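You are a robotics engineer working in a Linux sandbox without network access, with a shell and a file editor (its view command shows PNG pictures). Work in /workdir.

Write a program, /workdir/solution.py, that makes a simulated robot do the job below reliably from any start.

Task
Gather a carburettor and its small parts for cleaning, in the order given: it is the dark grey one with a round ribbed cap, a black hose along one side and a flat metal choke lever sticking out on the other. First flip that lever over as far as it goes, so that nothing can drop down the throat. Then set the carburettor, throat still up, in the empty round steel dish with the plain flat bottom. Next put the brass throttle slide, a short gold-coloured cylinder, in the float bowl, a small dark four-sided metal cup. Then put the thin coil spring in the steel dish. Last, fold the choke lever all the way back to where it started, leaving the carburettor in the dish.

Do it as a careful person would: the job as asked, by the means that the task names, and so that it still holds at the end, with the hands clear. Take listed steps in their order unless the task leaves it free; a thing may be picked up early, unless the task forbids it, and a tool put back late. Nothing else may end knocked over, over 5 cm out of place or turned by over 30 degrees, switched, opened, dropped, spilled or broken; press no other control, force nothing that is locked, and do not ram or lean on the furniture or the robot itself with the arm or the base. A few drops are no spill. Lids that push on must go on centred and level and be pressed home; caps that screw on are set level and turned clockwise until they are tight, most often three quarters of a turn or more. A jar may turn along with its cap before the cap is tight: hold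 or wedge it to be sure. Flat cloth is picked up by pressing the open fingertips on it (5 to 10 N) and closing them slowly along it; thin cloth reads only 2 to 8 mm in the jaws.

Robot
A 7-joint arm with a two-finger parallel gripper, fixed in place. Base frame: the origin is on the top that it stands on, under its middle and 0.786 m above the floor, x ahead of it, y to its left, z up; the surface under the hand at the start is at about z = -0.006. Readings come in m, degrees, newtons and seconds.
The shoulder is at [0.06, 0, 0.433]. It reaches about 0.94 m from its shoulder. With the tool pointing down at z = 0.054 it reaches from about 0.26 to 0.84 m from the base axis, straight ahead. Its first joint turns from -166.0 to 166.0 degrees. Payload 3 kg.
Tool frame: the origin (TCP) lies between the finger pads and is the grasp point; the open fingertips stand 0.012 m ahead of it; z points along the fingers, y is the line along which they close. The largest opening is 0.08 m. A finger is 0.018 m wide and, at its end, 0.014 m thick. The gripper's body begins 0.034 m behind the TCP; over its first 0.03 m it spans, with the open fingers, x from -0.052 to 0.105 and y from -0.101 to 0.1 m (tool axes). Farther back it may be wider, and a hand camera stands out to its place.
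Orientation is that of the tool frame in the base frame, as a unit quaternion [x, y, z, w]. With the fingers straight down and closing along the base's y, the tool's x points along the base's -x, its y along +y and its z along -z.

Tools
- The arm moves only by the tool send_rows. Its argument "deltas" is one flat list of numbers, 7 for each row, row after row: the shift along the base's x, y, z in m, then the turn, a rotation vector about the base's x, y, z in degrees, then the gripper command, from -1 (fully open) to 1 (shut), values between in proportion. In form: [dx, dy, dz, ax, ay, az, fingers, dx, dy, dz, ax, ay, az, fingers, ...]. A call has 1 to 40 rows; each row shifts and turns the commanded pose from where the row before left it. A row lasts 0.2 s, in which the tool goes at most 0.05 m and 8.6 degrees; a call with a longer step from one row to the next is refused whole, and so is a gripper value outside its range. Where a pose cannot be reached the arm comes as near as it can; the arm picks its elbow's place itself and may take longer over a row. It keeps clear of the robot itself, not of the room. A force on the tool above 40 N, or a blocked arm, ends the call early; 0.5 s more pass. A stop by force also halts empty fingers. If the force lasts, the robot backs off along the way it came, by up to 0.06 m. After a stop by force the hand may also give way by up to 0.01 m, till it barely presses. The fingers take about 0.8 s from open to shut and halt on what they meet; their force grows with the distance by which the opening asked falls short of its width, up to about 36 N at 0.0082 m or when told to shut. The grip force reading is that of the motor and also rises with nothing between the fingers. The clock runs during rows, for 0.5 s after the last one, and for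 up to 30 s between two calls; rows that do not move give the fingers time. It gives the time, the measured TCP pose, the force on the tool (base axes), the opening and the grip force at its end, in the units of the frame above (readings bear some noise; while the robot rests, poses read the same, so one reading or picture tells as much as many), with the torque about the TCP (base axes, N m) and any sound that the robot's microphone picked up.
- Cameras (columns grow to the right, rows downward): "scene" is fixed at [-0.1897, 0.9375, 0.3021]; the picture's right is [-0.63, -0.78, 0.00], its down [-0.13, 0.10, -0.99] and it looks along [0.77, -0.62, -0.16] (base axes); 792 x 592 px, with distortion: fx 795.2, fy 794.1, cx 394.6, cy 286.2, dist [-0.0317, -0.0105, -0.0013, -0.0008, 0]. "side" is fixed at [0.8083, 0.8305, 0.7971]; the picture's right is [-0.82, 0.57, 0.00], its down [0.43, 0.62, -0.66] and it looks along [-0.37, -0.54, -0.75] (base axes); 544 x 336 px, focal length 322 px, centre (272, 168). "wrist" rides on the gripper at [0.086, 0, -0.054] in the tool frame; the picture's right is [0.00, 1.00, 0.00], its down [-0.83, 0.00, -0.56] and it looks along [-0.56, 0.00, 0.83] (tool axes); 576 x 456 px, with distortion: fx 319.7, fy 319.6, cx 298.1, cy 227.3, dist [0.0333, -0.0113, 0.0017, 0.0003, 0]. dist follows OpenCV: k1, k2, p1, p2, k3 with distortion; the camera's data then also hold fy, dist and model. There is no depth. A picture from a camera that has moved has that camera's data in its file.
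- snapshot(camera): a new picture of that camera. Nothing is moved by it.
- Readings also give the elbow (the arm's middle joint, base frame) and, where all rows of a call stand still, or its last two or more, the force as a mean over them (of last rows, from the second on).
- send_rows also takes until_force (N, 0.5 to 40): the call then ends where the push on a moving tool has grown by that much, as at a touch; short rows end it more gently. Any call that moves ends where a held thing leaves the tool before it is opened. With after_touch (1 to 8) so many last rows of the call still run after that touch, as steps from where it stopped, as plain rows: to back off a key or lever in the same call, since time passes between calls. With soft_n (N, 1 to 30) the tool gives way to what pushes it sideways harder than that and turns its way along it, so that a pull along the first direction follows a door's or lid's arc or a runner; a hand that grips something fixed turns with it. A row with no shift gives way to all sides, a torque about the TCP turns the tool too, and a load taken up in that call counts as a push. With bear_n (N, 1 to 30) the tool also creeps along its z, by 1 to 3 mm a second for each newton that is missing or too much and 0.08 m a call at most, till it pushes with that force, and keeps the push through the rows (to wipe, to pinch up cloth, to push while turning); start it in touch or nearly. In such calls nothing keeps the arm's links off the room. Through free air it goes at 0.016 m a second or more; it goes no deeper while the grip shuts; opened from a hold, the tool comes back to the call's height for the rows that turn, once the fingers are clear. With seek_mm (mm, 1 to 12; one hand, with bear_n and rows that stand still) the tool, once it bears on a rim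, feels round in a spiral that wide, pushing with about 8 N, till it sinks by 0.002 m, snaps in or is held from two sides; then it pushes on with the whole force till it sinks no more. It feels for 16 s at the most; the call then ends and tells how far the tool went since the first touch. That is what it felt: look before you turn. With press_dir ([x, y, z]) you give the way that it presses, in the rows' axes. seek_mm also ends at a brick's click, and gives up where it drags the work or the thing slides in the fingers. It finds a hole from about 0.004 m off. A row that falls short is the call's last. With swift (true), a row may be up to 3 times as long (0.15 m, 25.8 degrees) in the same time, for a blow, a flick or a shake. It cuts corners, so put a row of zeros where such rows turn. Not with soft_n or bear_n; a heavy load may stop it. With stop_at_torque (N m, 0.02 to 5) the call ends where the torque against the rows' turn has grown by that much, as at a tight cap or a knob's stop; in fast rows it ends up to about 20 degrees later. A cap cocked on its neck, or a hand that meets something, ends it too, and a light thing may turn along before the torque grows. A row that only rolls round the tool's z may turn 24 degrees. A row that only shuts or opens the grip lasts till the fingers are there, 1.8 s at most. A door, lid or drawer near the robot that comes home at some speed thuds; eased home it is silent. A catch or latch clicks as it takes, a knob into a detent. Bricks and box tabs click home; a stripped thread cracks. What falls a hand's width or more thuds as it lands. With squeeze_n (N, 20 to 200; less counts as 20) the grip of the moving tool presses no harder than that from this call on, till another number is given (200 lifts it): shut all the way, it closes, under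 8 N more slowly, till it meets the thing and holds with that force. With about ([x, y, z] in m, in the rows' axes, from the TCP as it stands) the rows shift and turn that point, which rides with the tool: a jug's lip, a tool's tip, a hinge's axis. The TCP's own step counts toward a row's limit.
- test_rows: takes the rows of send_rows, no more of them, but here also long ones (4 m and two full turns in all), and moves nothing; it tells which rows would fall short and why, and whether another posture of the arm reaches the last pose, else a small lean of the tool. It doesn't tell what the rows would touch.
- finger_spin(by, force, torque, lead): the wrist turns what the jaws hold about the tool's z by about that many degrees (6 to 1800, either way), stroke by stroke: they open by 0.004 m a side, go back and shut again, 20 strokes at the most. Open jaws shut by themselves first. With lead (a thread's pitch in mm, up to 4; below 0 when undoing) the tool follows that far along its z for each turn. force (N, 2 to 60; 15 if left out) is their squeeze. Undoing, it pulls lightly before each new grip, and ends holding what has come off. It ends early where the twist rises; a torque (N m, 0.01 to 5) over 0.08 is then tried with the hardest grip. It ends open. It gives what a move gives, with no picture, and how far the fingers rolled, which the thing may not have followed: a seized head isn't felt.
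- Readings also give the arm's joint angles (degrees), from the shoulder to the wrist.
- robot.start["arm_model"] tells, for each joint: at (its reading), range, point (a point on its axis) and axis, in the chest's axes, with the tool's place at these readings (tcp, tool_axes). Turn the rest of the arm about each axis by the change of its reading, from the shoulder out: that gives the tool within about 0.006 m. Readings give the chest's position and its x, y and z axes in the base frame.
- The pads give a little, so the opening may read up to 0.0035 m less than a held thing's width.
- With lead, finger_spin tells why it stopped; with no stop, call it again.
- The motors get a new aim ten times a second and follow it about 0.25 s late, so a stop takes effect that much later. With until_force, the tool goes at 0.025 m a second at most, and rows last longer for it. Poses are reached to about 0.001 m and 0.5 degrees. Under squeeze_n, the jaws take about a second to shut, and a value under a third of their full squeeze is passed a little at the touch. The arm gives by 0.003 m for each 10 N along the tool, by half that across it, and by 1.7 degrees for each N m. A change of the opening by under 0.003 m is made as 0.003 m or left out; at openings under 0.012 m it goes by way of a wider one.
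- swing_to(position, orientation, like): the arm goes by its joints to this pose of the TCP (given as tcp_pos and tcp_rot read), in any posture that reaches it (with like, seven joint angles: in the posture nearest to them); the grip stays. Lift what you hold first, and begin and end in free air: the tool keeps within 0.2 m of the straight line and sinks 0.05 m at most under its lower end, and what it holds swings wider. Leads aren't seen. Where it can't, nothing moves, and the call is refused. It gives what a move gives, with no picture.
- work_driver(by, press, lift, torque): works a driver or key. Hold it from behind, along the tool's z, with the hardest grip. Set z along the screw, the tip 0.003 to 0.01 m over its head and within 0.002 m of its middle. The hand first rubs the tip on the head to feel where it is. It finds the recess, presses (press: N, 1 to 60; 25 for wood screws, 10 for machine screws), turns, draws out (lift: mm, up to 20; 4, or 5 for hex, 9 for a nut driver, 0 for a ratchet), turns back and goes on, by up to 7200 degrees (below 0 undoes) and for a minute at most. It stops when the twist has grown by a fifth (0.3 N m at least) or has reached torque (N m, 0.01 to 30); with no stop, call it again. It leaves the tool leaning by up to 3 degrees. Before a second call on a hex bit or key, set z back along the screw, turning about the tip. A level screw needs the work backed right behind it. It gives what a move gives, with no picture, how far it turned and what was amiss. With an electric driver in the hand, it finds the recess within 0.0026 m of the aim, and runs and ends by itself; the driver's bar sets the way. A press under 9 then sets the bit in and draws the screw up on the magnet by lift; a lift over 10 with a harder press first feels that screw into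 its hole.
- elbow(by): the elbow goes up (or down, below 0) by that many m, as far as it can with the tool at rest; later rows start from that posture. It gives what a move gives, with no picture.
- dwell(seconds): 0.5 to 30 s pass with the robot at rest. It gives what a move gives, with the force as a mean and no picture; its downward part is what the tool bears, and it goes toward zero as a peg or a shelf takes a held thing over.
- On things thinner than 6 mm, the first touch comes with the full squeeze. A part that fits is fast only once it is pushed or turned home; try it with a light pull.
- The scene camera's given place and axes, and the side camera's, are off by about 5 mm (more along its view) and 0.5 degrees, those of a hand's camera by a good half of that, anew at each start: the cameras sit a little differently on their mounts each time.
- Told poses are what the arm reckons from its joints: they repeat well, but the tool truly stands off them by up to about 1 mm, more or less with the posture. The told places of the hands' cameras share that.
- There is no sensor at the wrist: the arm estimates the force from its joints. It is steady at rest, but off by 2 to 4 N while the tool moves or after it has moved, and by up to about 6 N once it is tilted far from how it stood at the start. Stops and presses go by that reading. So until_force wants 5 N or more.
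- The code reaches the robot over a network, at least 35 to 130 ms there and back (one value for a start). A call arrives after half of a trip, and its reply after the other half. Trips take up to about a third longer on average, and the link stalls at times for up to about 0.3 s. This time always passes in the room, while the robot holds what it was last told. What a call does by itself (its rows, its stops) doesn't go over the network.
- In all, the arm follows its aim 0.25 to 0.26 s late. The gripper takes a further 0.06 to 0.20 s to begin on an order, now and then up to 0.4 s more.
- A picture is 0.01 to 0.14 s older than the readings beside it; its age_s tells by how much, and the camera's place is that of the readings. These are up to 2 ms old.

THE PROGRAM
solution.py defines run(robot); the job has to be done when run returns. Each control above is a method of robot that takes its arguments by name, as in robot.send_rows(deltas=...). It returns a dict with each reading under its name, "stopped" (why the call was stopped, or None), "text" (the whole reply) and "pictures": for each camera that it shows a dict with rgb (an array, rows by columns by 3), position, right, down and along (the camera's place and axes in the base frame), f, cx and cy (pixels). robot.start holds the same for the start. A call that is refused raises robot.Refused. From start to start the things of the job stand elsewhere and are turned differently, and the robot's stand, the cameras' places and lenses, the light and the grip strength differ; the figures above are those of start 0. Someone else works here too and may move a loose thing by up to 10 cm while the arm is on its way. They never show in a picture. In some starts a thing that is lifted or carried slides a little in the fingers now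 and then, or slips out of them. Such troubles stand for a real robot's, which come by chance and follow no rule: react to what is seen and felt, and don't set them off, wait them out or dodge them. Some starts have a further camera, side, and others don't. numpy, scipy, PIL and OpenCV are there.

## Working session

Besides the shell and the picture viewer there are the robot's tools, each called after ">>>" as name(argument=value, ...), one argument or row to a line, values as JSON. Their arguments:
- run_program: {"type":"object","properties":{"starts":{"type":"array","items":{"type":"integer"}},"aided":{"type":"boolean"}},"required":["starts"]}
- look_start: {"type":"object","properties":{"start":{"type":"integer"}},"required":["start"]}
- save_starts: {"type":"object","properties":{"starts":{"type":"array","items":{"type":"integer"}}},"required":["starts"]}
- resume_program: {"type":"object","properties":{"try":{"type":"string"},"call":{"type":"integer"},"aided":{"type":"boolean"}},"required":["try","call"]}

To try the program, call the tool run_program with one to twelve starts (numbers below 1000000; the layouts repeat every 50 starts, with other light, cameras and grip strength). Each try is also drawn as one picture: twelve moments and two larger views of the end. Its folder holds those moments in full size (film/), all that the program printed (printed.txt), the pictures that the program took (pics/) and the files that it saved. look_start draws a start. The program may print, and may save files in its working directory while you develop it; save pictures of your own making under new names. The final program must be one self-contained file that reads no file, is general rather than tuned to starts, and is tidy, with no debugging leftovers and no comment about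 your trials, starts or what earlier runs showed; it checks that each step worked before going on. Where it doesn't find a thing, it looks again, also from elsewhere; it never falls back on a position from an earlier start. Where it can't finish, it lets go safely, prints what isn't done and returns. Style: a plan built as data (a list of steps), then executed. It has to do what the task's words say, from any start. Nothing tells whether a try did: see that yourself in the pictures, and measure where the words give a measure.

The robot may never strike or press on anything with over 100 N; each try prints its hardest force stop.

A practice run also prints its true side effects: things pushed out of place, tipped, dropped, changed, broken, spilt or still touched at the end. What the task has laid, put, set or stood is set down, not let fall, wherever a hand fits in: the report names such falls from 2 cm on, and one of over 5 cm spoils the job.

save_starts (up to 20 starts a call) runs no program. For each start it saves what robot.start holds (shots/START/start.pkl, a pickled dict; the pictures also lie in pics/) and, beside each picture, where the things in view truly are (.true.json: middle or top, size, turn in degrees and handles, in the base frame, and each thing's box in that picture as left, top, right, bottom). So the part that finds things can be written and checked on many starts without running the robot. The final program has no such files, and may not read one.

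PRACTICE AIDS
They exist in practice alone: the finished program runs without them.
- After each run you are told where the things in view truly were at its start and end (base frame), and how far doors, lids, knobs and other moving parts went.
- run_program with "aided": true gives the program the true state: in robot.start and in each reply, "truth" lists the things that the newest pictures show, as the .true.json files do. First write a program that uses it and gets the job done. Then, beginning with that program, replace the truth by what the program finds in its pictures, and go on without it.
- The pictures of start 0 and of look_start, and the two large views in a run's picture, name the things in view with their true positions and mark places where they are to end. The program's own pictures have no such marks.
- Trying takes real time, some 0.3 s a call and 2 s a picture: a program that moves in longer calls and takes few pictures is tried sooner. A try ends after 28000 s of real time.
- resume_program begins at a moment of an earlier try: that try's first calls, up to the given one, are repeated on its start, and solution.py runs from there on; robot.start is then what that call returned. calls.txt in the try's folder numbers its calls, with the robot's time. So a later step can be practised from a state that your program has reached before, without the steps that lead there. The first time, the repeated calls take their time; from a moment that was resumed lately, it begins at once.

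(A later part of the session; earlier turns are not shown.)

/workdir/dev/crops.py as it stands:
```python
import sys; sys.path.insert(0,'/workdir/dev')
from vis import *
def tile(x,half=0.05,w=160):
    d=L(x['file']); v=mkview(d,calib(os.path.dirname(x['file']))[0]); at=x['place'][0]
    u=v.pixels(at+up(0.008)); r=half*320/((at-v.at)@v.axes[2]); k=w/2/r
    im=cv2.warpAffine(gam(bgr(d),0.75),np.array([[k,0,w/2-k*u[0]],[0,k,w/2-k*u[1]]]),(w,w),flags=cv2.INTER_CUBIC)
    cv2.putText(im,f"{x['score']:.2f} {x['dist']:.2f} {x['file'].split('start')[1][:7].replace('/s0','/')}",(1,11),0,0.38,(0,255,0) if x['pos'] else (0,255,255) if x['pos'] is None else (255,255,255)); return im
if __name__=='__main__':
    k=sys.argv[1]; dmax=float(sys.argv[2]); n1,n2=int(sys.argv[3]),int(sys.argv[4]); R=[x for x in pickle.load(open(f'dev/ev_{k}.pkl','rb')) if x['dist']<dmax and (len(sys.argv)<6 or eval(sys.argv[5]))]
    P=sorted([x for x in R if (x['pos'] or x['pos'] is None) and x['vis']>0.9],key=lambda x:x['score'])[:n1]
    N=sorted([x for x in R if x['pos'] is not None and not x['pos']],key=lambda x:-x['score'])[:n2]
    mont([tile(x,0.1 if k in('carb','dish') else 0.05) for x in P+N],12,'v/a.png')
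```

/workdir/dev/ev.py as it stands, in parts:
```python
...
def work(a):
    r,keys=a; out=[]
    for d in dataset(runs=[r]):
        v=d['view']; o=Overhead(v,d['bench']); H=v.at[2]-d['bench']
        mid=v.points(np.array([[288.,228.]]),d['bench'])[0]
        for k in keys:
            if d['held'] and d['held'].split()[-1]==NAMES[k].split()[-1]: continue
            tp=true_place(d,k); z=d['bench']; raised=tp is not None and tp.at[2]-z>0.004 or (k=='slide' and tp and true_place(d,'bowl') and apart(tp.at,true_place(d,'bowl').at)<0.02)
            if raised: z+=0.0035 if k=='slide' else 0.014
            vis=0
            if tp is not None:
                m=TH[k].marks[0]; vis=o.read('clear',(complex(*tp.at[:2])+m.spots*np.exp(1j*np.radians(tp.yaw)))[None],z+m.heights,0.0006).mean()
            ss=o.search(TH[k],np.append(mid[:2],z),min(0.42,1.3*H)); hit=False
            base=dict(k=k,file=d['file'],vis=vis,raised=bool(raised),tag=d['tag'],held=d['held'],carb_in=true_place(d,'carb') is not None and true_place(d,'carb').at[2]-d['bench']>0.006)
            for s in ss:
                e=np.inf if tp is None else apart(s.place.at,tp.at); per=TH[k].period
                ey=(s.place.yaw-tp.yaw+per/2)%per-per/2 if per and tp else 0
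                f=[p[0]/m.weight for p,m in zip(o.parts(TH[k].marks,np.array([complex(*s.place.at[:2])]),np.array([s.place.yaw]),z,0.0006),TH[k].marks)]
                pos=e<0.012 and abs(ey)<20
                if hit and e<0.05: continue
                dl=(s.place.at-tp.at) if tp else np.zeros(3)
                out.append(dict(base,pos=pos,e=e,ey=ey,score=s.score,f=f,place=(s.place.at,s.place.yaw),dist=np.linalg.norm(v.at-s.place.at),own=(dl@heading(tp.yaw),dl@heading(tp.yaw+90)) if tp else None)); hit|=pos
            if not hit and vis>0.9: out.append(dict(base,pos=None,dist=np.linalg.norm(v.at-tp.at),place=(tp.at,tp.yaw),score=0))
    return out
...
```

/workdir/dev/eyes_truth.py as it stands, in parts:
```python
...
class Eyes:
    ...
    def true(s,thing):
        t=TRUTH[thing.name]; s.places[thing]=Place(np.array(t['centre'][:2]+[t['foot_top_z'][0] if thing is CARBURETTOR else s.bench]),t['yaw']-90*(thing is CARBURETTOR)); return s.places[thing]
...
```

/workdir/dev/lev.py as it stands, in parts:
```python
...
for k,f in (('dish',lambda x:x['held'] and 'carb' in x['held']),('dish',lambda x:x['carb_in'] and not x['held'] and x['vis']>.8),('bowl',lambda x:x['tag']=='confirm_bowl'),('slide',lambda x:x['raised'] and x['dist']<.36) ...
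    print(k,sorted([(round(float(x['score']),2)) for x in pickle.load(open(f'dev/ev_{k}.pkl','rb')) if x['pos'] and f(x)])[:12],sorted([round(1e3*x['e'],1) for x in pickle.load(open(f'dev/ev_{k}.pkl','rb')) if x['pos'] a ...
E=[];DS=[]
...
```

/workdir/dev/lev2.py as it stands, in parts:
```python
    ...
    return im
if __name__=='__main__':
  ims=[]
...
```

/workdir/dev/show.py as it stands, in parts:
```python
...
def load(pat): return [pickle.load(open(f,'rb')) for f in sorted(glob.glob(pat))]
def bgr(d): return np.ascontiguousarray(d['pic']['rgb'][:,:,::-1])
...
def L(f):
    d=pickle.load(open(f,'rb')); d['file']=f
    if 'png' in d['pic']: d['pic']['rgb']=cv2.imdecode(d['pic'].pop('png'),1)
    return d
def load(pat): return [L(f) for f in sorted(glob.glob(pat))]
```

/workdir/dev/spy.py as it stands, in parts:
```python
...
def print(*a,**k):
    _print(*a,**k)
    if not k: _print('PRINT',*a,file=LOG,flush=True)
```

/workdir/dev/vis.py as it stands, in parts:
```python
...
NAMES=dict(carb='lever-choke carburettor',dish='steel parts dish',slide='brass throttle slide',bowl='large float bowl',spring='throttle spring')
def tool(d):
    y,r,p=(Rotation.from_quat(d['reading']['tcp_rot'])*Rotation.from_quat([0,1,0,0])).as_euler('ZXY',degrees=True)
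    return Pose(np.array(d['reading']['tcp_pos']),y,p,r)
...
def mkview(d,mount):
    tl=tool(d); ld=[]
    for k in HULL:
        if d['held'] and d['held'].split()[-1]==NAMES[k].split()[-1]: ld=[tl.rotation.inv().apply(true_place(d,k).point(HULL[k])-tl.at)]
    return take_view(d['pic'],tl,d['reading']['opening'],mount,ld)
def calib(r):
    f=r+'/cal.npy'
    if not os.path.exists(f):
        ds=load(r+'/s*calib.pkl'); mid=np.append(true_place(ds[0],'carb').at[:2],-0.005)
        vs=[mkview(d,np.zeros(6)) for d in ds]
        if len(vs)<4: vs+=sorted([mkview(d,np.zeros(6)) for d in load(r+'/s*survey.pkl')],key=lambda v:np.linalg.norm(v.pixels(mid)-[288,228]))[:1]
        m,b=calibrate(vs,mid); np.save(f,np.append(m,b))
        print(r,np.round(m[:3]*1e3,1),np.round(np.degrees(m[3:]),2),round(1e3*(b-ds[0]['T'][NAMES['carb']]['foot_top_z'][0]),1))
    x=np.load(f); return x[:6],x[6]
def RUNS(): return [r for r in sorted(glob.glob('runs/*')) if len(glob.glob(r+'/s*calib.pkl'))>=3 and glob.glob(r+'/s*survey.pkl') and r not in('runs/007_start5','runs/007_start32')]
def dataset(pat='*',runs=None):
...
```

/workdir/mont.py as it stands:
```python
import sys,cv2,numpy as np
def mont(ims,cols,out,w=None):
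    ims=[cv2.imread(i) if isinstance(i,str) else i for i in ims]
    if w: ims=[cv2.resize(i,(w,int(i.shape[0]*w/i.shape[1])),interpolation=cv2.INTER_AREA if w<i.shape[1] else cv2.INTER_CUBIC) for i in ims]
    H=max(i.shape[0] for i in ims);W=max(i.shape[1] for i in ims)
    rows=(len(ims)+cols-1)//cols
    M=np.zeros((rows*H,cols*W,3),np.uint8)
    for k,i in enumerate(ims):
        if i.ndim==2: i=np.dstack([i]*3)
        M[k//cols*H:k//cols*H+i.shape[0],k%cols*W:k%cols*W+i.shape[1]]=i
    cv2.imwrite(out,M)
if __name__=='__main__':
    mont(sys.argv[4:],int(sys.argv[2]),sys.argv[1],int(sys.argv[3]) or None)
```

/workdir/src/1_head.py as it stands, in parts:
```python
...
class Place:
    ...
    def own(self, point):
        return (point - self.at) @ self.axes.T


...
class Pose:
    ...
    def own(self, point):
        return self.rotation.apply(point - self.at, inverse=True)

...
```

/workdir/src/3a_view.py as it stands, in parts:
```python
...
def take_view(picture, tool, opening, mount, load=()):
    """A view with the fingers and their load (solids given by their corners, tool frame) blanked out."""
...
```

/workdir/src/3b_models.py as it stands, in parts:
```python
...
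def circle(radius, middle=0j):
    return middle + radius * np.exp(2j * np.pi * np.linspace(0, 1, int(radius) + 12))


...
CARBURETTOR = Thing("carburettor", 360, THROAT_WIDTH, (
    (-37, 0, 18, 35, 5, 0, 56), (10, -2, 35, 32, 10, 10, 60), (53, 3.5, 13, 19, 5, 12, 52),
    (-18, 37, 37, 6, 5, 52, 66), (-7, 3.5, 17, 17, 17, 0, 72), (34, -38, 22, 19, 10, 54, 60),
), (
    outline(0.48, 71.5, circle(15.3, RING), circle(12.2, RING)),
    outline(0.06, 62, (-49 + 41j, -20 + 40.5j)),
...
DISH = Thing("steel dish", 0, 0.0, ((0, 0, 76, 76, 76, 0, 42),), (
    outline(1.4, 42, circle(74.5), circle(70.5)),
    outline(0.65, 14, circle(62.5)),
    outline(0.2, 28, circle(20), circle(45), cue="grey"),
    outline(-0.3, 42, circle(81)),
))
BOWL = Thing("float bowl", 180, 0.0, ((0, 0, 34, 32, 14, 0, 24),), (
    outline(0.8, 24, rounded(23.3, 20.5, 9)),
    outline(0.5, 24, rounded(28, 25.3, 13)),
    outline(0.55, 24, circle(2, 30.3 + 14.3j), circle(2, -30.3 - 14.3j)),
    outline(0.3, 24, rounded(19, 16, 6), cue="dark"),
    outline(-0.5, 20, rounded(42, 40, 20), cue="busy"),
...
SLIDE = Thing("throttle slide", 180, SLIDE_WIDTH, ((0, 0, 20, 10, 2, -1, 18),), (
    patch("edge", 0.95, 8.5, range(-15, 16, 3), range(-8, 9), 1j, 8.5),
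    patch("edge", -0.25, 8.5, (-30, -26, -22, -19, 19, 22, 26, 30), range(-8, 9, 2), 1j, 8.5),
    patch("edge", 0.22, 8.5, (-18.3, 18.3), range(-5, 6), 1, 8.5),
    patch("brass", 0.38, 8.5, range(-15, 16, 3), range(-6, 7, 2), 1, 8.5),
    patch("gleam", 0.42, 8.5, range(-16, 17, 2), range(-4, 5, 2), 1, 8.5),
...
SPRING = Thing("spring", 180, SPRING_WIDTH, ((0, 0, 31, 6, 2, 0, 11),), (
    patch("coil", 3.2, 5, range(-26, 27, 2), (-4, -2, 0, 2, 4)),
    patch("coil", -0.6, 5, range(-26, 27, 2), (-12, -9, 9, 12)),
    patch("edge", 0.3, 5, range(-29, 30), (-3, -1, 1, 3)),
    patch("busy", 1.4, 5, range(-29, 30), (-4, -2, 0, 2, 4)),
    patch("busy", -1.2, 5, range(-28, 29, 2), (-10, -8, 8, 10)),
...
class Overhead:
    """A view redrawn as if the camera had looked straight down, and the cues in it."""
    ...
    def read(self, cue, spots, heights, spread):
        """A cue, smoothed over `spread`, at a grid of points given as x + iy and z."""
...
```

View /workdir/runs/013_start14/film.png

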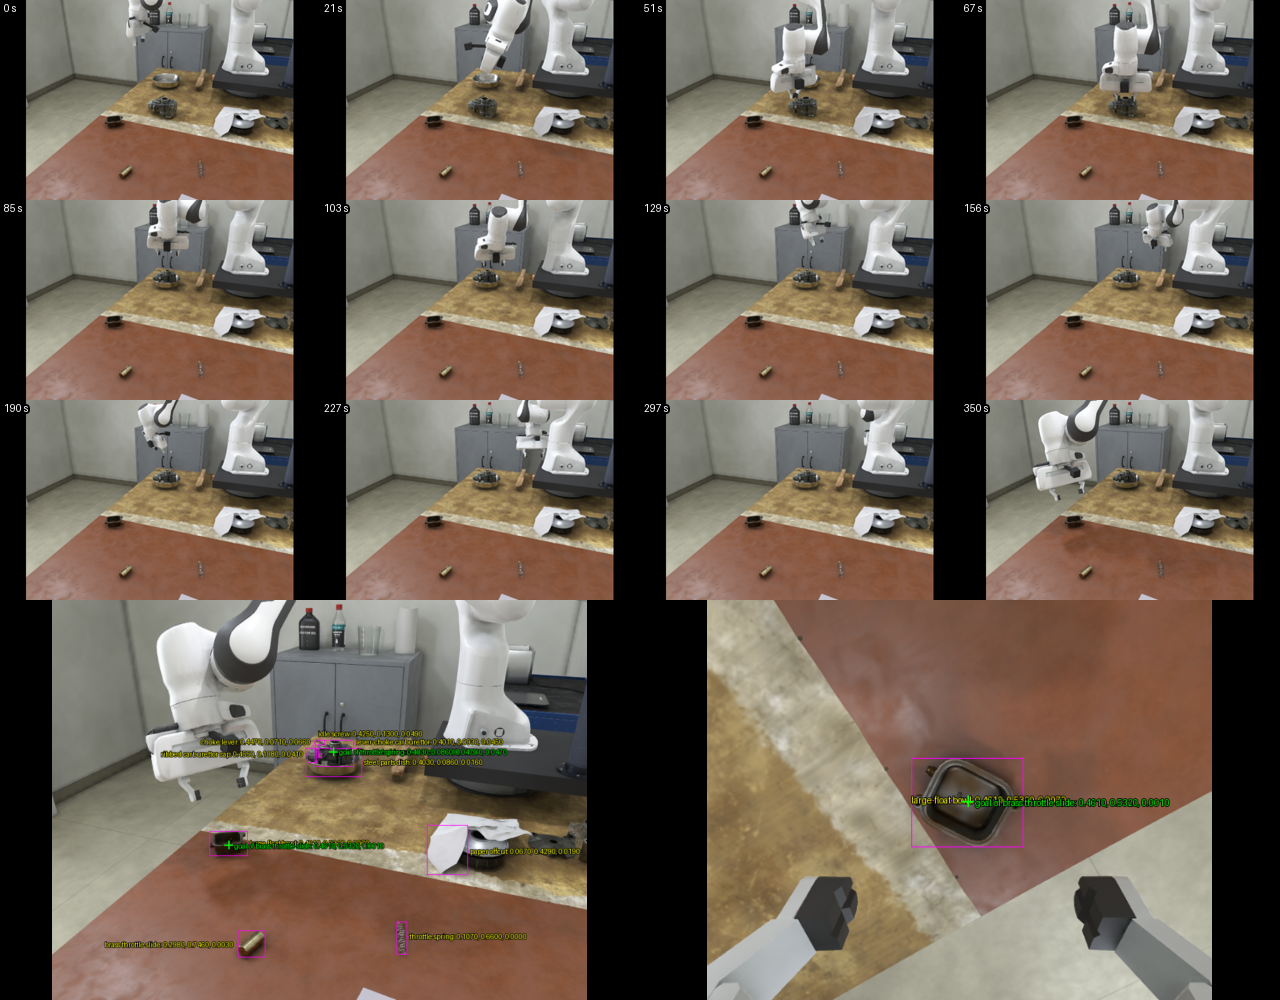

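```bash
cd /workdir && grep -n -B6 -A3 "205 N" runs/013_start14/log.txt | cut -c1-200 | head -14; python3 - <<'E'
import sys; sys.path.insert(0,'dev')
from show import *
ds=[L(f) for f in glob.glob('runs/013_start14/s064*')+glob.glob('runs/013_start14/s042*')+glob.glob('runs/013_start15/s041*')]
mont([bgr(d) for d in ds],3,'v/a.png')
E
cat dev/geo2.py | head -40; ls dev
```

```text
210-t249.4 n2  [0.1323, 0.2194, 0.1204] ypr 70 22 0 F[-0.1, -0.1, -0.6] o0.08  
211-  pic 63 inspect_slide
212-    see throttle slide z0 0.71 [0.1848 0.2438] 97.0 err 514.8
213-t253.4 n15  [0.1283, -0.1626, 0.1196] ypr -30 44 0 F[0.5, 1.5, -0.1] o0.08  
214-  pic 64 inspect_slide
215-    see throttle slide z0 1.04 [ 0.0265 -0.2353] 0.3 err 1018.2
216:t255.8 n6  [0.0346, -0.2473, 0.1299] ypr -51 22 -0 F[1.6, -0.2, -0.3] o0.08 stopped in row 6: the force on the tool passed its limit at 205 N (the readings are from a 
217:PRINT put the throttle slide in the float bowl: a move was stopped (stopped in row 6: the force on the tool passed its limit at 205 N (the readings are from after the stop); the commanded pose is 
218-t256.6 n1  [0.0348, -0.2464, 0.1394] ypr -51 22 -0 F[0.1, 0.0, -1.4] o0.08  
219-t266.0 n41  [0.4753, 0.5243, 0.1191] ypr -31 22 -0 F[0.4, -1.0, -0.2] o0.08  
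220-  pic 65 inspect_bowl
src=open('/workdir/dev/geo.py').read(); src=src[:src.index('LINES=')].replace("V[-1].append(V[-1][1])","V[-1].append(V[-1][1]); o.a=d['T']['choke lever']['now']").replace("o.cues={}","o.read('grey',np.zeros((1,1),complex),0,0.0006);o.cues={}"); exec(src)
E=[]
for v in V:
    s=v[0].refine(CARBURETTOR,v[3]); v[1]=s.place; dl=v[1].at-v[3].at; E.append([1e3*dl@heading(v[3].yaw),1e3*dl@heading(v[3].yaw+90),v[1].yaw-v[3].yaw,s.score])
E=np.array(E); print((W@E).round(2),E.std(0).round(2),abs(E).max(0).round(1),E[:,3].min())
t=np.linspace(0,1,16)
for sgn in (1,-1):
    G=box(np.arange(2,7,.5),np.arange(0,4,.5),np.arange(54,62,.5)); sp=(10+sgn*1j*G[:,:1])*(1-t)+(40+sgn*1j*G[:,1:2])*t
    s=0
    for (o,p,_,_),w in zip(V,W):
        r=np.exp(1j*np.radians(p.yaw+LEVER_HEADING+o.a)); s=s+w*(o.read('edge',complex(*p.point(PIVOT)[:2])+sp*r/1e3,p.at[2]+G[:,2:]/1e3,0.0004)*(1j*r).conj()**2).real.mean(1)
    print(sgn,G[s.argmax()],s.max()); g=G[s.argmax()]
    if sgn==1: g1=g
LV=[outline(.5,g1[2],(10+1j*g1[0],40+1j*g1[1])),outline(.5,g[2],(10-1j*g[0],40-1j*g[1]))]; A=np.arange(-10,61,0.5); E=[]
for o,p,b,_ in V:
    sc=sum(o.parts(LV,np.full(len(A),complex(*p.point(PIVOT)[:2])),p.yaw+LEVER_HEADING+A,p.at[2],0.0006)); E.append((o.a>25,b,A[sc.argmax()]-o.a))
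E=np.array(E)
for a in (0,1): print([(len(x),float(x.min().round(1)),float(x.max().round(1))) for b in range(7) for x in [E[(E[:,0]==a)&(E[:,1]==b),2]] if len(x)])
avg.py
cal.pkl
cal.py
carbH.npy
crops.py
digest.py
e1.py
e2.py
e3.py
e4.py
ev.py
ev_bowl.pkl
ev_carb.pkl
ev_dish.pkl
ev_slide.pkl
ev_spring.pkl
eyes_truth.py
geo.py
geo2.py
lev.py
lev2.py
lib0.py
lr.py
pads.py
show.py
spy.py
vis.py
```

View /workdir/v/a.png

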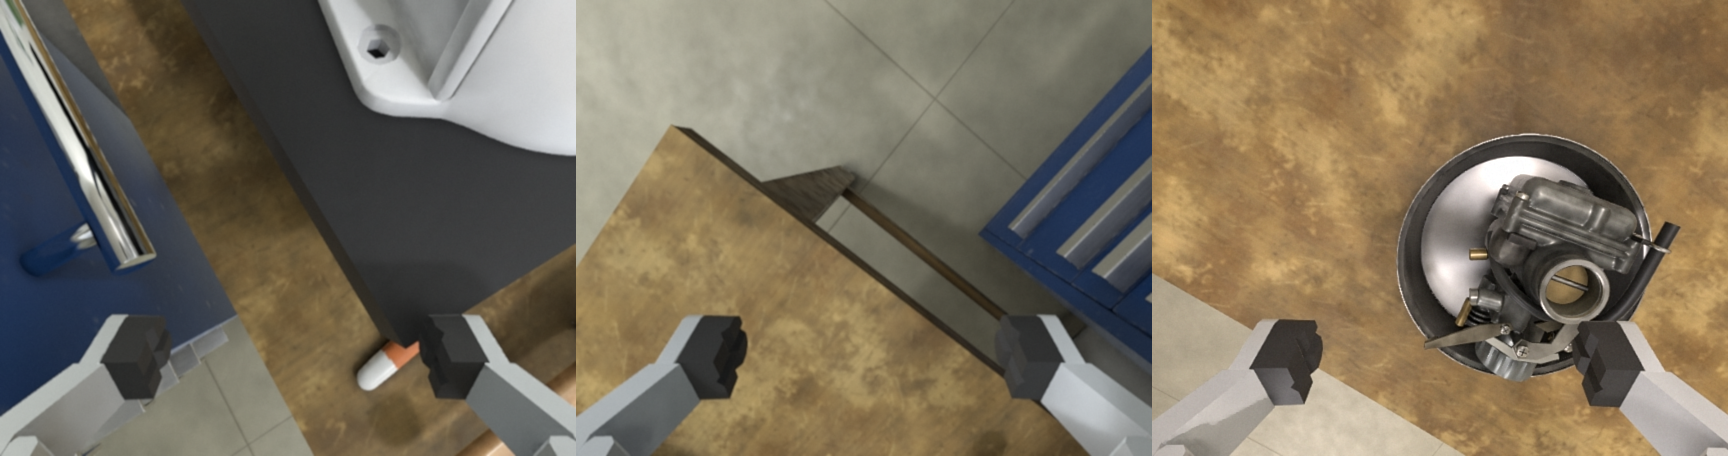

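```bash
cd /workdir && cat > dev/room.py <<'E'
import json,glob,numpy as np,cv2,pickle
im=np.full((1000,1000,3),255,np.uint8); K=400
def px(p): return (int(500+K*p[0]),int(500-K*p[1]))
col={'steel parts dish':(200,0,0),'brass throttle slide':(0,170,220),'large float bowl':(0,0,0),'throttle spring':(0,160,0)}
seen={}; D={k:[] for k in col}
for n in range(40):
    T={}
    for f in glob.glob(f'shots/{n}/pics/*.true.json'):
        j=json.load(open(f)); j=j if isinstance(j,list) else j.get('things',j)
        for t in j: T[t['name']]=t
    c=T.get('lever-choke carburettor')
    if not c: print('no carb',n); continue
    a=np.radians(c['yaw']-90); R=np.array([[np.cos(a),np.sin(a)],[-np.sin(a),np.cos(a)]]); own=lambda p:R@(np.array(p[:2])-c['centre'][:2])
    st=pickle.load(open(f'shots/{n}/start.pkl','rb'))
    cv2.arrowedLine(im,px(own([0,0])),px(own([0.12,0])),(0,0,255),1); cv2.drawMarker(im,px(own(st['tcp_pos'])),(255,0,255),cv2.MARKER_CROSS,7)
    for k,t in T.items():
        if k in col: cv2.circle(im,px(own(t['centre'])),4,col[k],-1); D[k].append((np.linalg.norm(own(t['centre'])),np.hypot(t['centre'][0]-.06,t['centre'][1])))
        elif 'centre' in t: seen.setdefault(k,[]).append((own(t['centre']),t['centre'][2]-c['centre'][2]+.036,t.get('size'),t.get('yaw',0) and t['yaw']-c['yaw']+90))
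for k,v in seen.items():
    p=v[0][0]
    if np.linalg.norm(p)>0.07: cv2.circle(im,px(p),2,(90,90,90),-1); cv2.putText(im,k[:16],px(p),0,0.33,(90,90,90))
    if v[0][1]>0.05 or 'chest' in k: print(k,len(v),np.round(p,2),round(v[0][1],3),v[0][2:],np.round(np.std([x[0] for x in v],0),3))
for k in D: print(k,np.round(np.min(D[k],0),2),np.round(np.max(D[k],0),2))
for r in(.25,.5,.75): cv2.circle(im,px([0,0]),int(K*r),(200,200,200),1)
cv2.imwrite('v/a.png',im)
E
python3 dev/room.py; python3 - <<'E'
import sys; sys.path.insert(0,'/workdir/dev')
from show import *
fs=[f for n in (14,3,1,6,12,20) for f in glob.glob(f'/workdir/shots/{n}/pics/*scene.png')]
mont([cv2.resize(cv2.imread(f),(560,420)) for f in fs],3,'/workdir/v/b.png')
E
```

```text
choke lever 40 [ 0.02 -0.03] 0.057 (None, 0) [0. 0.]
choke plate 29 [-0.01  0.  ] 0.057 (None, 0) [0. 0.]
steel parts dish [0.13 0.31] [0.44 0.76]
brass throttle slide [0.1  0.28] [0.39 0.78]
large float bowl [0.09 0.29] [0.39 0.85]
throttle spring [0.1  0.21] [0.51 0.82]
```

View /workdir/v/a.png

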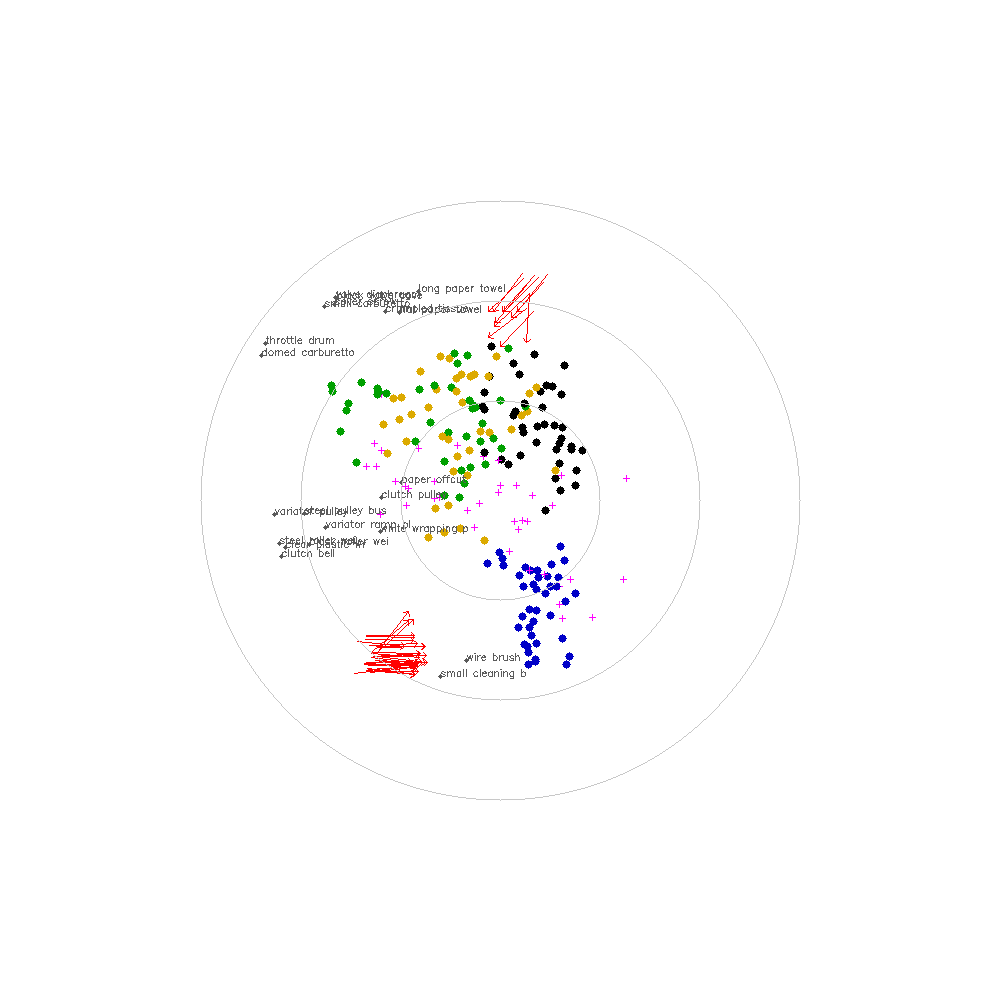

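View /workdir/v/b.png

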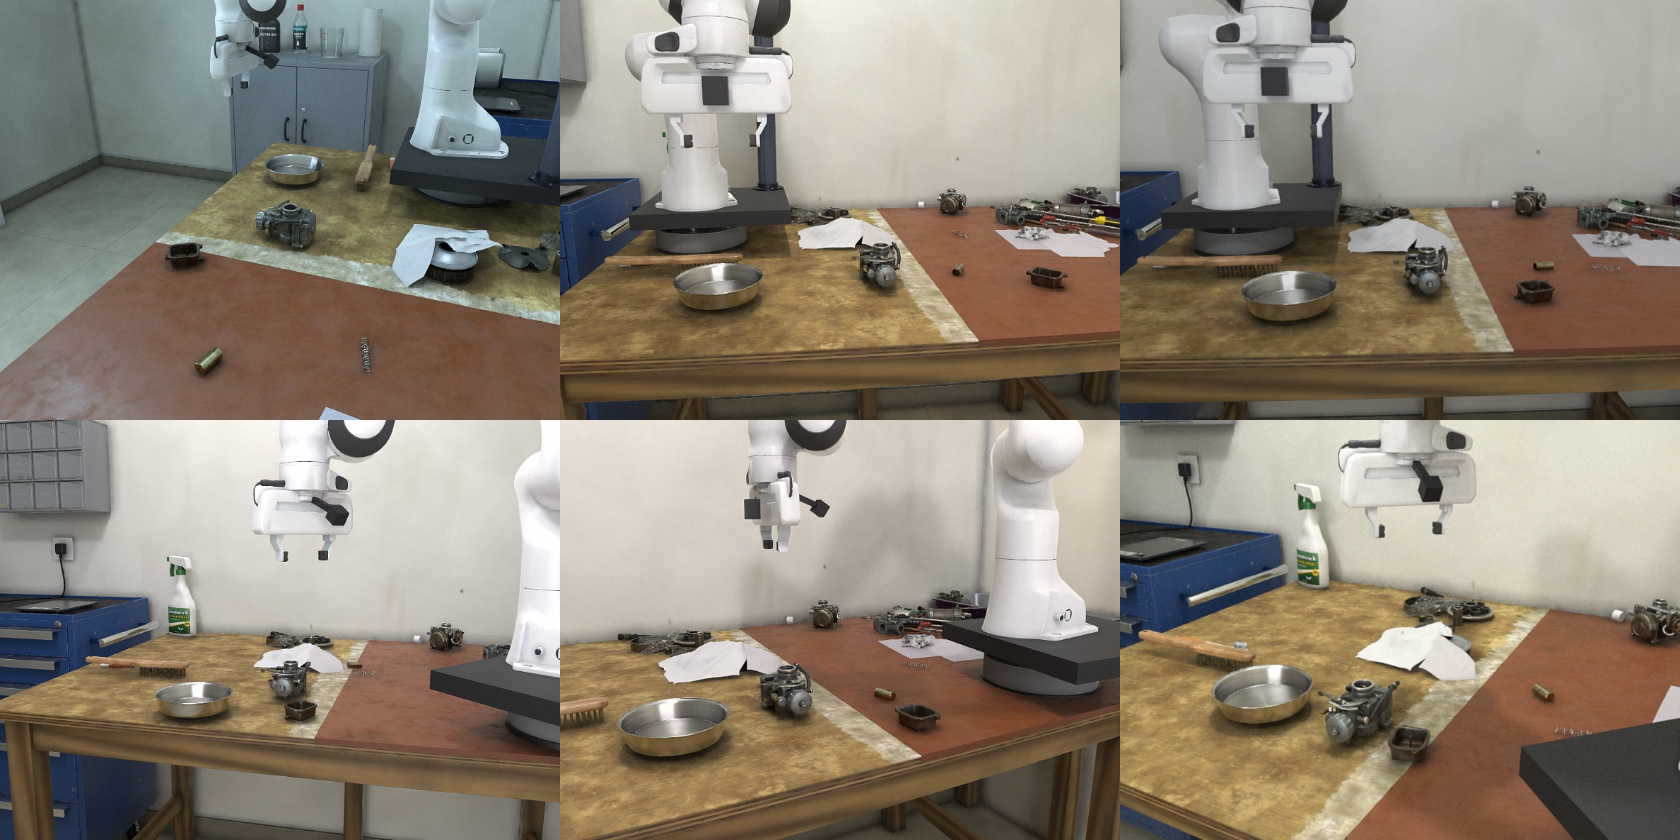

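```bash
cd /workdir && python3 - <<'E'
s=open('dev/vis.py').read()
s=s.replace("""    tl=tool(d); ld=[]
""","""    tl=tool(d); ld=[]
    if 'load' in d: return take_view(d['pic'],tl,d['reading']['opening'],mount,d['load'])
""").replace("""    if not os.path.exists(f):
        ds=""","""    if not os.path.exists(f):
        d=L(sorted(glob.glob(r+'/s???_*.pkl'))[-1])
        if 'mount' in d: np.save(f,np.append(d['mount'],d['bench']))
    if not os.path.exists(f):
        ds=""").replace("def RUNS(): return [r for r in sorted(glob.glob('runs/*'))","def RUNS(): return [r for r in sorted(glob.glob('runs/'+os.environ.get('R','01[1-3]')+'_*'))")
open('dev/vis.py','w').write(s)
s=open('dev/ev.py').read()
s=s.replace("o=Overhead(v,d['bench']);","o=Overhead(v,d['bench'],0.35 if d['held'] else 0.7);")
open('dev/ev.py','w').write(s)
E
python3 dev/ev.py carb,dish,bowl,slide,spring
```

```text
carb <0.29: n=407 miss=0 score [1.06 1.18 1.33] neg top [0.67 0.61 0.59] err [0.8 1.6 2.7] yaw [0.4 1.3 2.6] bias [ 0.1 -0. ] -0.1
carb <0.42: n=70 miss=0 score [1.02 1.22 1.37] neg top [0.74 0.7  0.64] err [0.9 2.  2.7] yaw [0.6 1.3 1.6] bias [ 0.1 -0.3] -0.0
carb <0.7: n=23 miss=0 score [0.96 0.98 1.2 ] neg top [0.88 0.82 0.78] err [1.5 3.2 4.6] yaw [0.7 1.6 5. ] bias [ 0.3 -0.3] -0.1
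dish <0.29: n=153 miss=0 score [1.23 1.32 1.65] neg top [0.59 0.53 0.51] err [0.8 2.1 2.7] yaw [0. 0. 0.] bias [-0.1  0.2] 0.0
dish <0.42: n=34 miss=0 score [1.24 1.31 1.67] neg top [0.93 0.69 0.64] err [1.2 3.8 4.7] yaw [0. 0. 0.] bias [0.1 0.4] 0.0
dish <0.7: n=10 miss=0 score [1.52 1.52 1.6 ] neg top [0.74 0.7  0.65] err [1.9 3.3 3.7] yaw [0. 0. 0.] bias [0.6 0.3] 0.0
bowl <0.29: n=98 miss=0 score [1.15 1.28 1.45] neg top [0.85 0.79 0.75] err [0.6 1.4 2.9] yaw [0.4 1.1 1.4] bias [-0.3  0.1] 0.4
bowl <0.42: n=65 miss=0 score [1.07 1.17 1.36] neg top [1.05 0.77 0.68] err [1.1 2.9 3.8] yaw [0.6 1.  1.6] bias [-0.4  0.1] 0.2
bowl <0.7: n=29 miss=0 score [1.   1.1  1.27] neg top [0.8  0.73 0.71] err [1.5 3.7 5.2] yaw [0.6 2.1 7.6] bias [-0.2  0.2] 0.0
slide <0.29: n=90 miss=0 score [1.2  1.33 1.61] neg top [1.04 0.87 0.81] err [0.8 1.9 5.3] yaw [0.6 1.4 4. ] bias [0.  0.1] 0.0
slide <0.42: n=75 miss=1 score [0.86 1.11 1.36] neg top [0.97 0.84 0.81] err [1.6 4.2 4.9] yaw [1. 3. 4.] bias [ 0.4 -0.1] -0.4
slide <0.7: n=25 miss=2 score [0.75 0.81 1.37] neg top [0.84 0.8  0.78] err [2.7 5.3 5.9] yaw [1.3 3.3 3.3] bias [-0.4  0. ] -0.5
spring <0.29: n=179 miss=3 score [0.73 0.91 1.46] neg top [1.05 0.85 0.77] err [ 1.5  6.  11.7] yaw [ 0.7  2.3 14. ] bias [-0.6  0. ] -0.2
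spring <0.42: n=81 miss=1 score [0.72 0.88 1.46] neg top [1.13 0.82 0.7 ] err [ 2.8  7.  11. ] yaw [ 0.7  3.7 15.3] bias [-0.9  0.4] 0.4
spring <0.7: n=19 miss=6 score [0.68 0.69 1.07] neg top [0.82 0.75 0.68] err [ 3.2  9.5 10.1] yaw [0.7 3.7 4.4] bias [-1.6  0.6] 0.4
464 s
```

```bash
cd /workdir && python3 dev/crops.py spring 0.42 12 12 "not x['raised']" && cp v/a.png v/c1.png && python3 dev/crops.py spring 0.3 12 12 "x['raised']" && cp v/a.png v/c2.png && python3 dev/crops.py bowl 0.42 6 6 && cp v/a.png v/c3.png && python3 dev/crops.py slide 0.42 6 6 && cp v/a.png v/c4.png && python3 dev/crops.py dish 0.42 6 6 && python3 -c "
import cv2,numpy as np
cv2.imwrite('v/a.png',np.vstack([cv2.imread(f'v/{n}.png') for n in ('c1','c2','c3','c4','a')]))"
```

```text
(no output)
```

View /workdir/v/a.png

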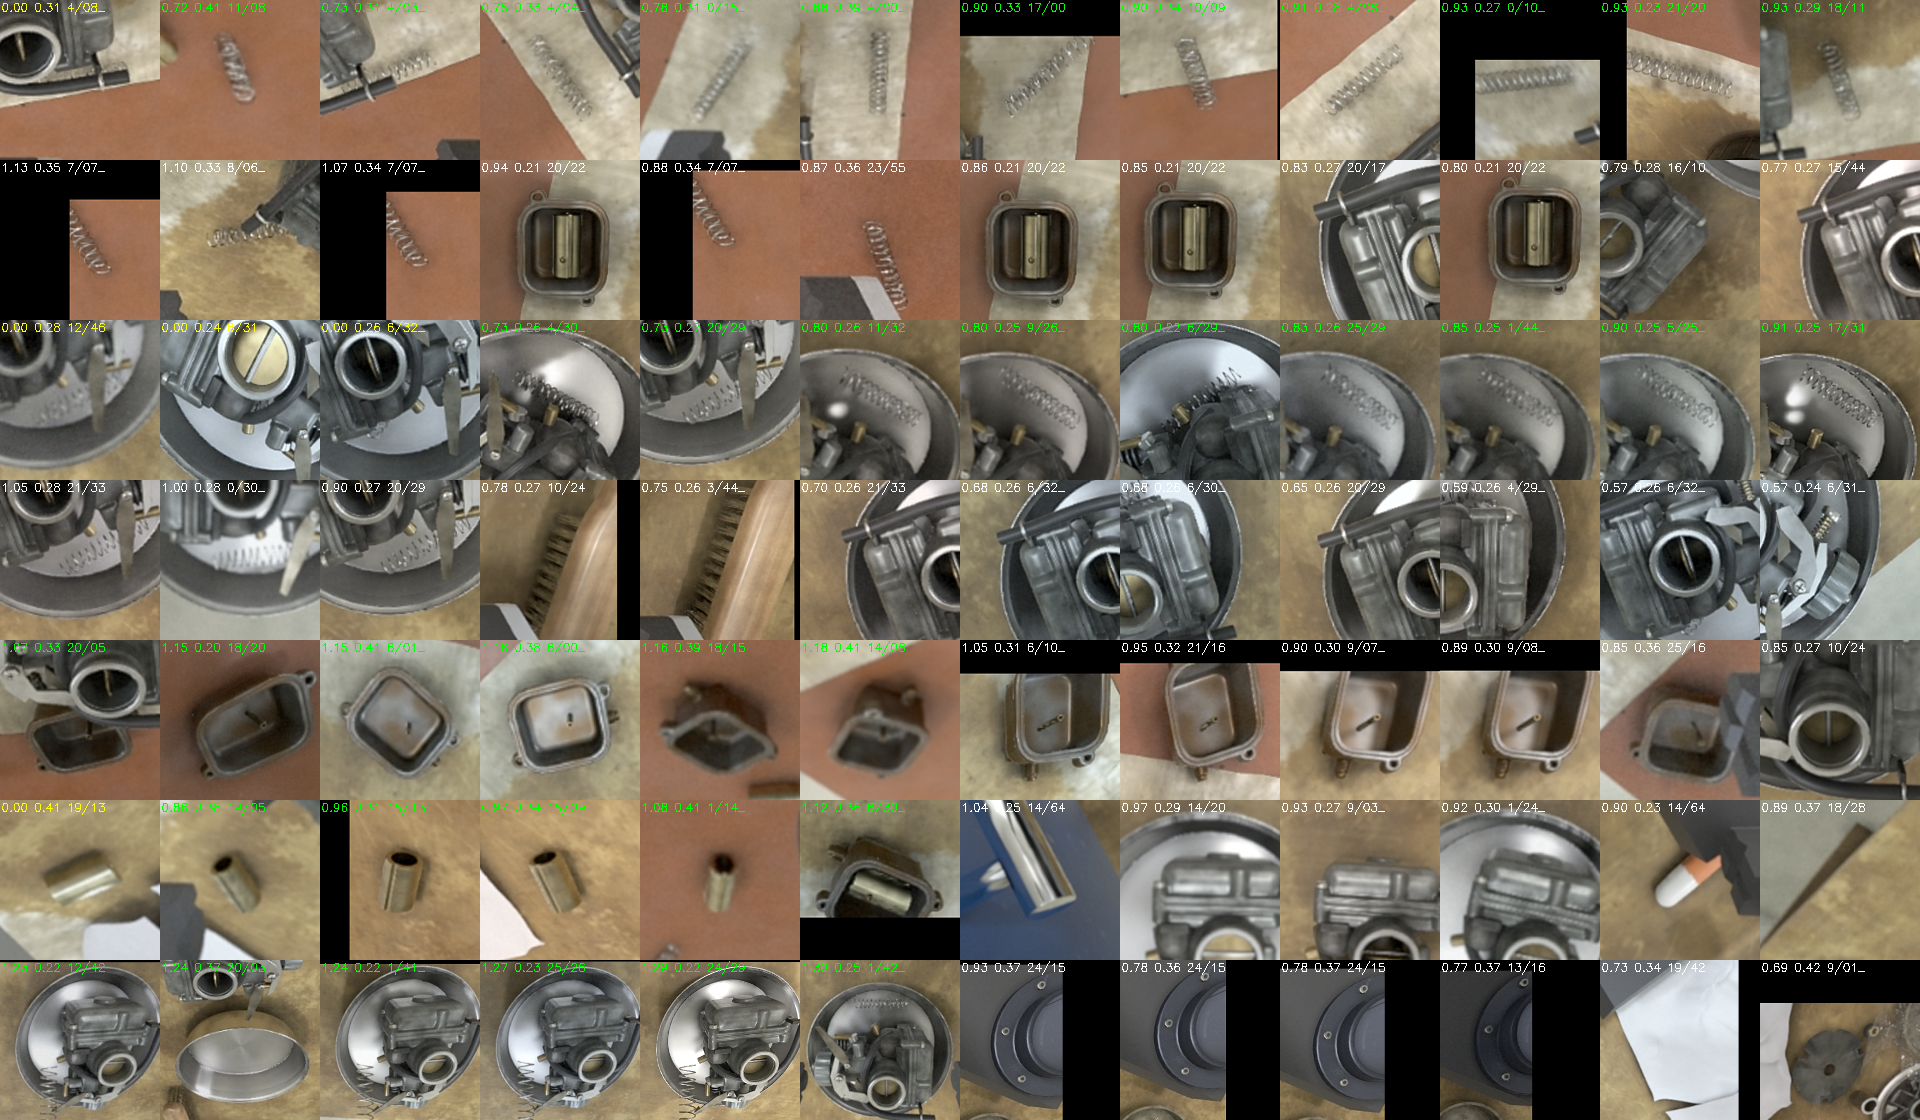

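```bash
cd /workdir && cat > dev/fit.py <<'E'
import sys; sys.path.insert(0,'/workdir/dev')
from vis import *
from scipy.optimize import minimize
TH=dict(carb=CARBURETTOR,dish=DISH,bowl=BOWL,slide=SLIDE,spring=SPRING)
np.set_printoptions(precision=2,suppress=True,linewidth=160)
def groups(k):
    R=[x for x in pickle.load(open(f'dev/ev_{k}.pkl','rb')) if x['pos'] is not None]; nm=NAMES[k].split()[-1]
    G=dict(aimed=[x for x in R if x['pos'] and nm in x['tag'] and not (x['raised'] and k!='carb')],
      near=[x for x in R if x['pos'] and x['vis']>.9 and x['dist']<.33 and not x['raised']],
      far=[x for x in R if x['pos'] and x['vis']>.9 and .33<x['dist']<.45 and not x['raised']],
      goal=[x for x in R if x['pos'] and x['raised'] and x['tag'] in('confirm_dish','inspect_bowl')],
      negnear=[x for x in R if x['e']>.04 and x['dist']<.29], negfar=[x for x in R if x['e']>.04 and x['dist']>.29])
    return {g:np.array([x['f'] for x in v]) for g,v in G.items() if v}
def rep(G,w):
    print('  w',w,' | '.join(f"{g} {np.percentile(F@w,[100,99.7,98] if 'neg' in g else [0,5,50])}" for g,F in G.items()))
if __name__=='__main__':
  for k in sys.argv[1].split(','):
    G=groups(k); w0=np.array([m.weight for m in TH[k].marks]); print(k,[m.cue for m in TH[k].marks]); rep(G,w0)
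    P=np.vstack([G[g] for g in('aimed','aimed','near','goal') if g in G]); N=np.vstack([G['negnear'],G['negnear'],G['negfar']])
    for lam in(3,.3):
        f=lambda w:np.logaddexp(0,10*(1.15-P@w)).sum()+np.logaddexp(0,10*(N@w-.85)).sum()+10*lam*(((w-w0)/(abs(w0)+.3))**2).sum()
        rep(G,minimize(f,w0).x)
E
python3 dev/fit.py spring,slide,bowl,dish,carb
```

```text
spring ['coil', 'coil', 'edge', 'busy', 'busy', 'busy']
  w [ 3.2 -0.6  0.3  1.4 -1.2 -0.3] aimed [1.13 1.25 2.2 ] | near [0.73 0.94 1.81] | far [0.68 0.88 1.51] | goal [0.8  0.92 1.14] | negnear [0.94 0.82 0.69] | negfar [0.82 0.79 0.66]
  w [ 5.17 -0.74  0.34  1.51 -1.95 -0.35] aimed [1.26 1.49 2.85] | near [0.61 0.99 2.31] | far [0.51 0.88 1.84] | goal [0.63 0.84 1.25] | negnear [0.82 0.74 0.55] | negfar [0.79 0.7  0.61]
  w [ 7.06 -1.37  0.56  1.81 -2.85 -0.44] aimed [1.52 1.81 3.68] | near [0.54 1.08 2.94] | far [0.46 0.95 2.26] | goal [0.56 0.85 1.48] | negnear [0.77 0.7  0.51] | negfar [0.88 0.73 0.59]
slide ['edge', 'edge', 'edge', 'brass', 'gleam', 'gleam', 'busy']
  w [ 0.95 -0.25  0.22  0.38  0.42 -0.32 -0.5 ] aimed [1.26 1.37 1.63] | near [0.96 1.25 1.57] | far [0.79 0.97 1.41] | goal [1.34 1.36 1.62] | negnear [1.04 0.88 0.74] | negfar [0.97 0.84 0.78]
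  w [ 1.17 -0.41  0.28  0.31  0.23 -0.34 -1.  ] aimed [1.24 1.34 1.63] | near [0.87 1.15 1.57] | far [0.54 0.9  1.4 ] | goal [1.03 1.05 1.31] | negnear [0.87 0.7  0.56] | negfar [0.77 0.64 0.56]
  w [ 1.49 -0.87  0.23  0.34  0.2  -0.34 -1.62] aimed [1.39 1.51 1.88] | near [0.93 1.22 1.81] | far [0.36 0.94 1.56] | goal [1.01 1.05 1.34] | negnear [0.85 0.68 0.55] | negfar [0.73 0.64 0.52]
bowl ['edge', 'edge', 'edge', 'dark', 'busy']
  w [ 0.8   0.5   0.55  0.3  -0.5 ] aimed [1.27 1.32 1.47] | near [1.15 1.29 1.43] | far [1.07 1.16 1.34] | negnear [0.85 0.76 0.69] | negfar [0.8  0.76 0.67]
  w [ 0.97  0.55  0.84  0.2  -1.06] aimed [1.3  1.38 1.61] | near [1.17 1.3  1.55] | far [1.   1.12 1.39] | negnear [0.63 0.55 0.45] | negfar [0.63 0.56 0.46]
  w [ 1.09  0.69  1.23  0.13 -1.57] aimed [1.41 1.52 1.85] | near [1.28 1.41 1.78] | far [1.03 1.17 1.52] | negnear [0.56 0.45 0.37] | negfar [0.53 0.5  0.38]
dish ['edge', 'edge', 'grey', 'edge']
  w [ 1.4   0.65  0.2  -0.3 ] aimed [1.15 1.23 1.56] | near [1.23 1.32 1.65] | far [1.24 1.3  1.68] | negnear [0.59 0.53 0.48] | negfar [0.93 0.77 0.66]
  w [ 1.98  0.64 -0.01 -0.39] aimed [1.26 1.34 1.76] | near [1.35 1.48 1.87] | far [1.31 1.46 1.86] | negnear [0.49 0.47 0.41] | negfar [0.94 0.8  0.62]
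  w [ 2.57  0.73 -0.29 -0.75] aimed [1.31 1.41 1.92] | near [1.43 1.58 2.1 ] | far [1.33 1.56 2.01] | negnear [0.49 0.46 0.37] | negfar [0.97 0.77 0.48]
carb ['edge', 'edge', 'edge', 'edge', 'edge', 'edge', 'edge', 'edge', 'grey']
  w [0.48 0.06 0.12 0.18 0.1  0.28 0.16 0.15 0.2 ] aimed [1.2  1.24 1.34] | near [1.02 1.17 1.33] | far [1.18 1.2  1.34] | goal [1.06 1.17 1.24] | negnear [0.67 0.62 0.55] | negfar [0.88 0.85 0.75]
  w [ 0.59  0.13  0.17  0.33  0.16  0.38  0.24  0.32 -0.08] aimed [1.38 1.45 1.65] | near [1.08 1.34 1.64] | far [1.33 1.37 1.62] | goal [1.14 1.34 1.45] | negnear [0.66 0.61 0.55] | negfar [0.88 0.84 0.77]
  w [ 0.64  0.22  0.24  0.46  0.19  0.38  0.4   0.55 -0.45] aimed [1.4  1.53 1.85] | near [1.02 1.38 1.84] | far [1.37 1.43 1.78] | goal [1.08 1.38 1.54] | negnear [0.63 0.58 0.5 ] | negfar [0.91 0.84 0.72]
```

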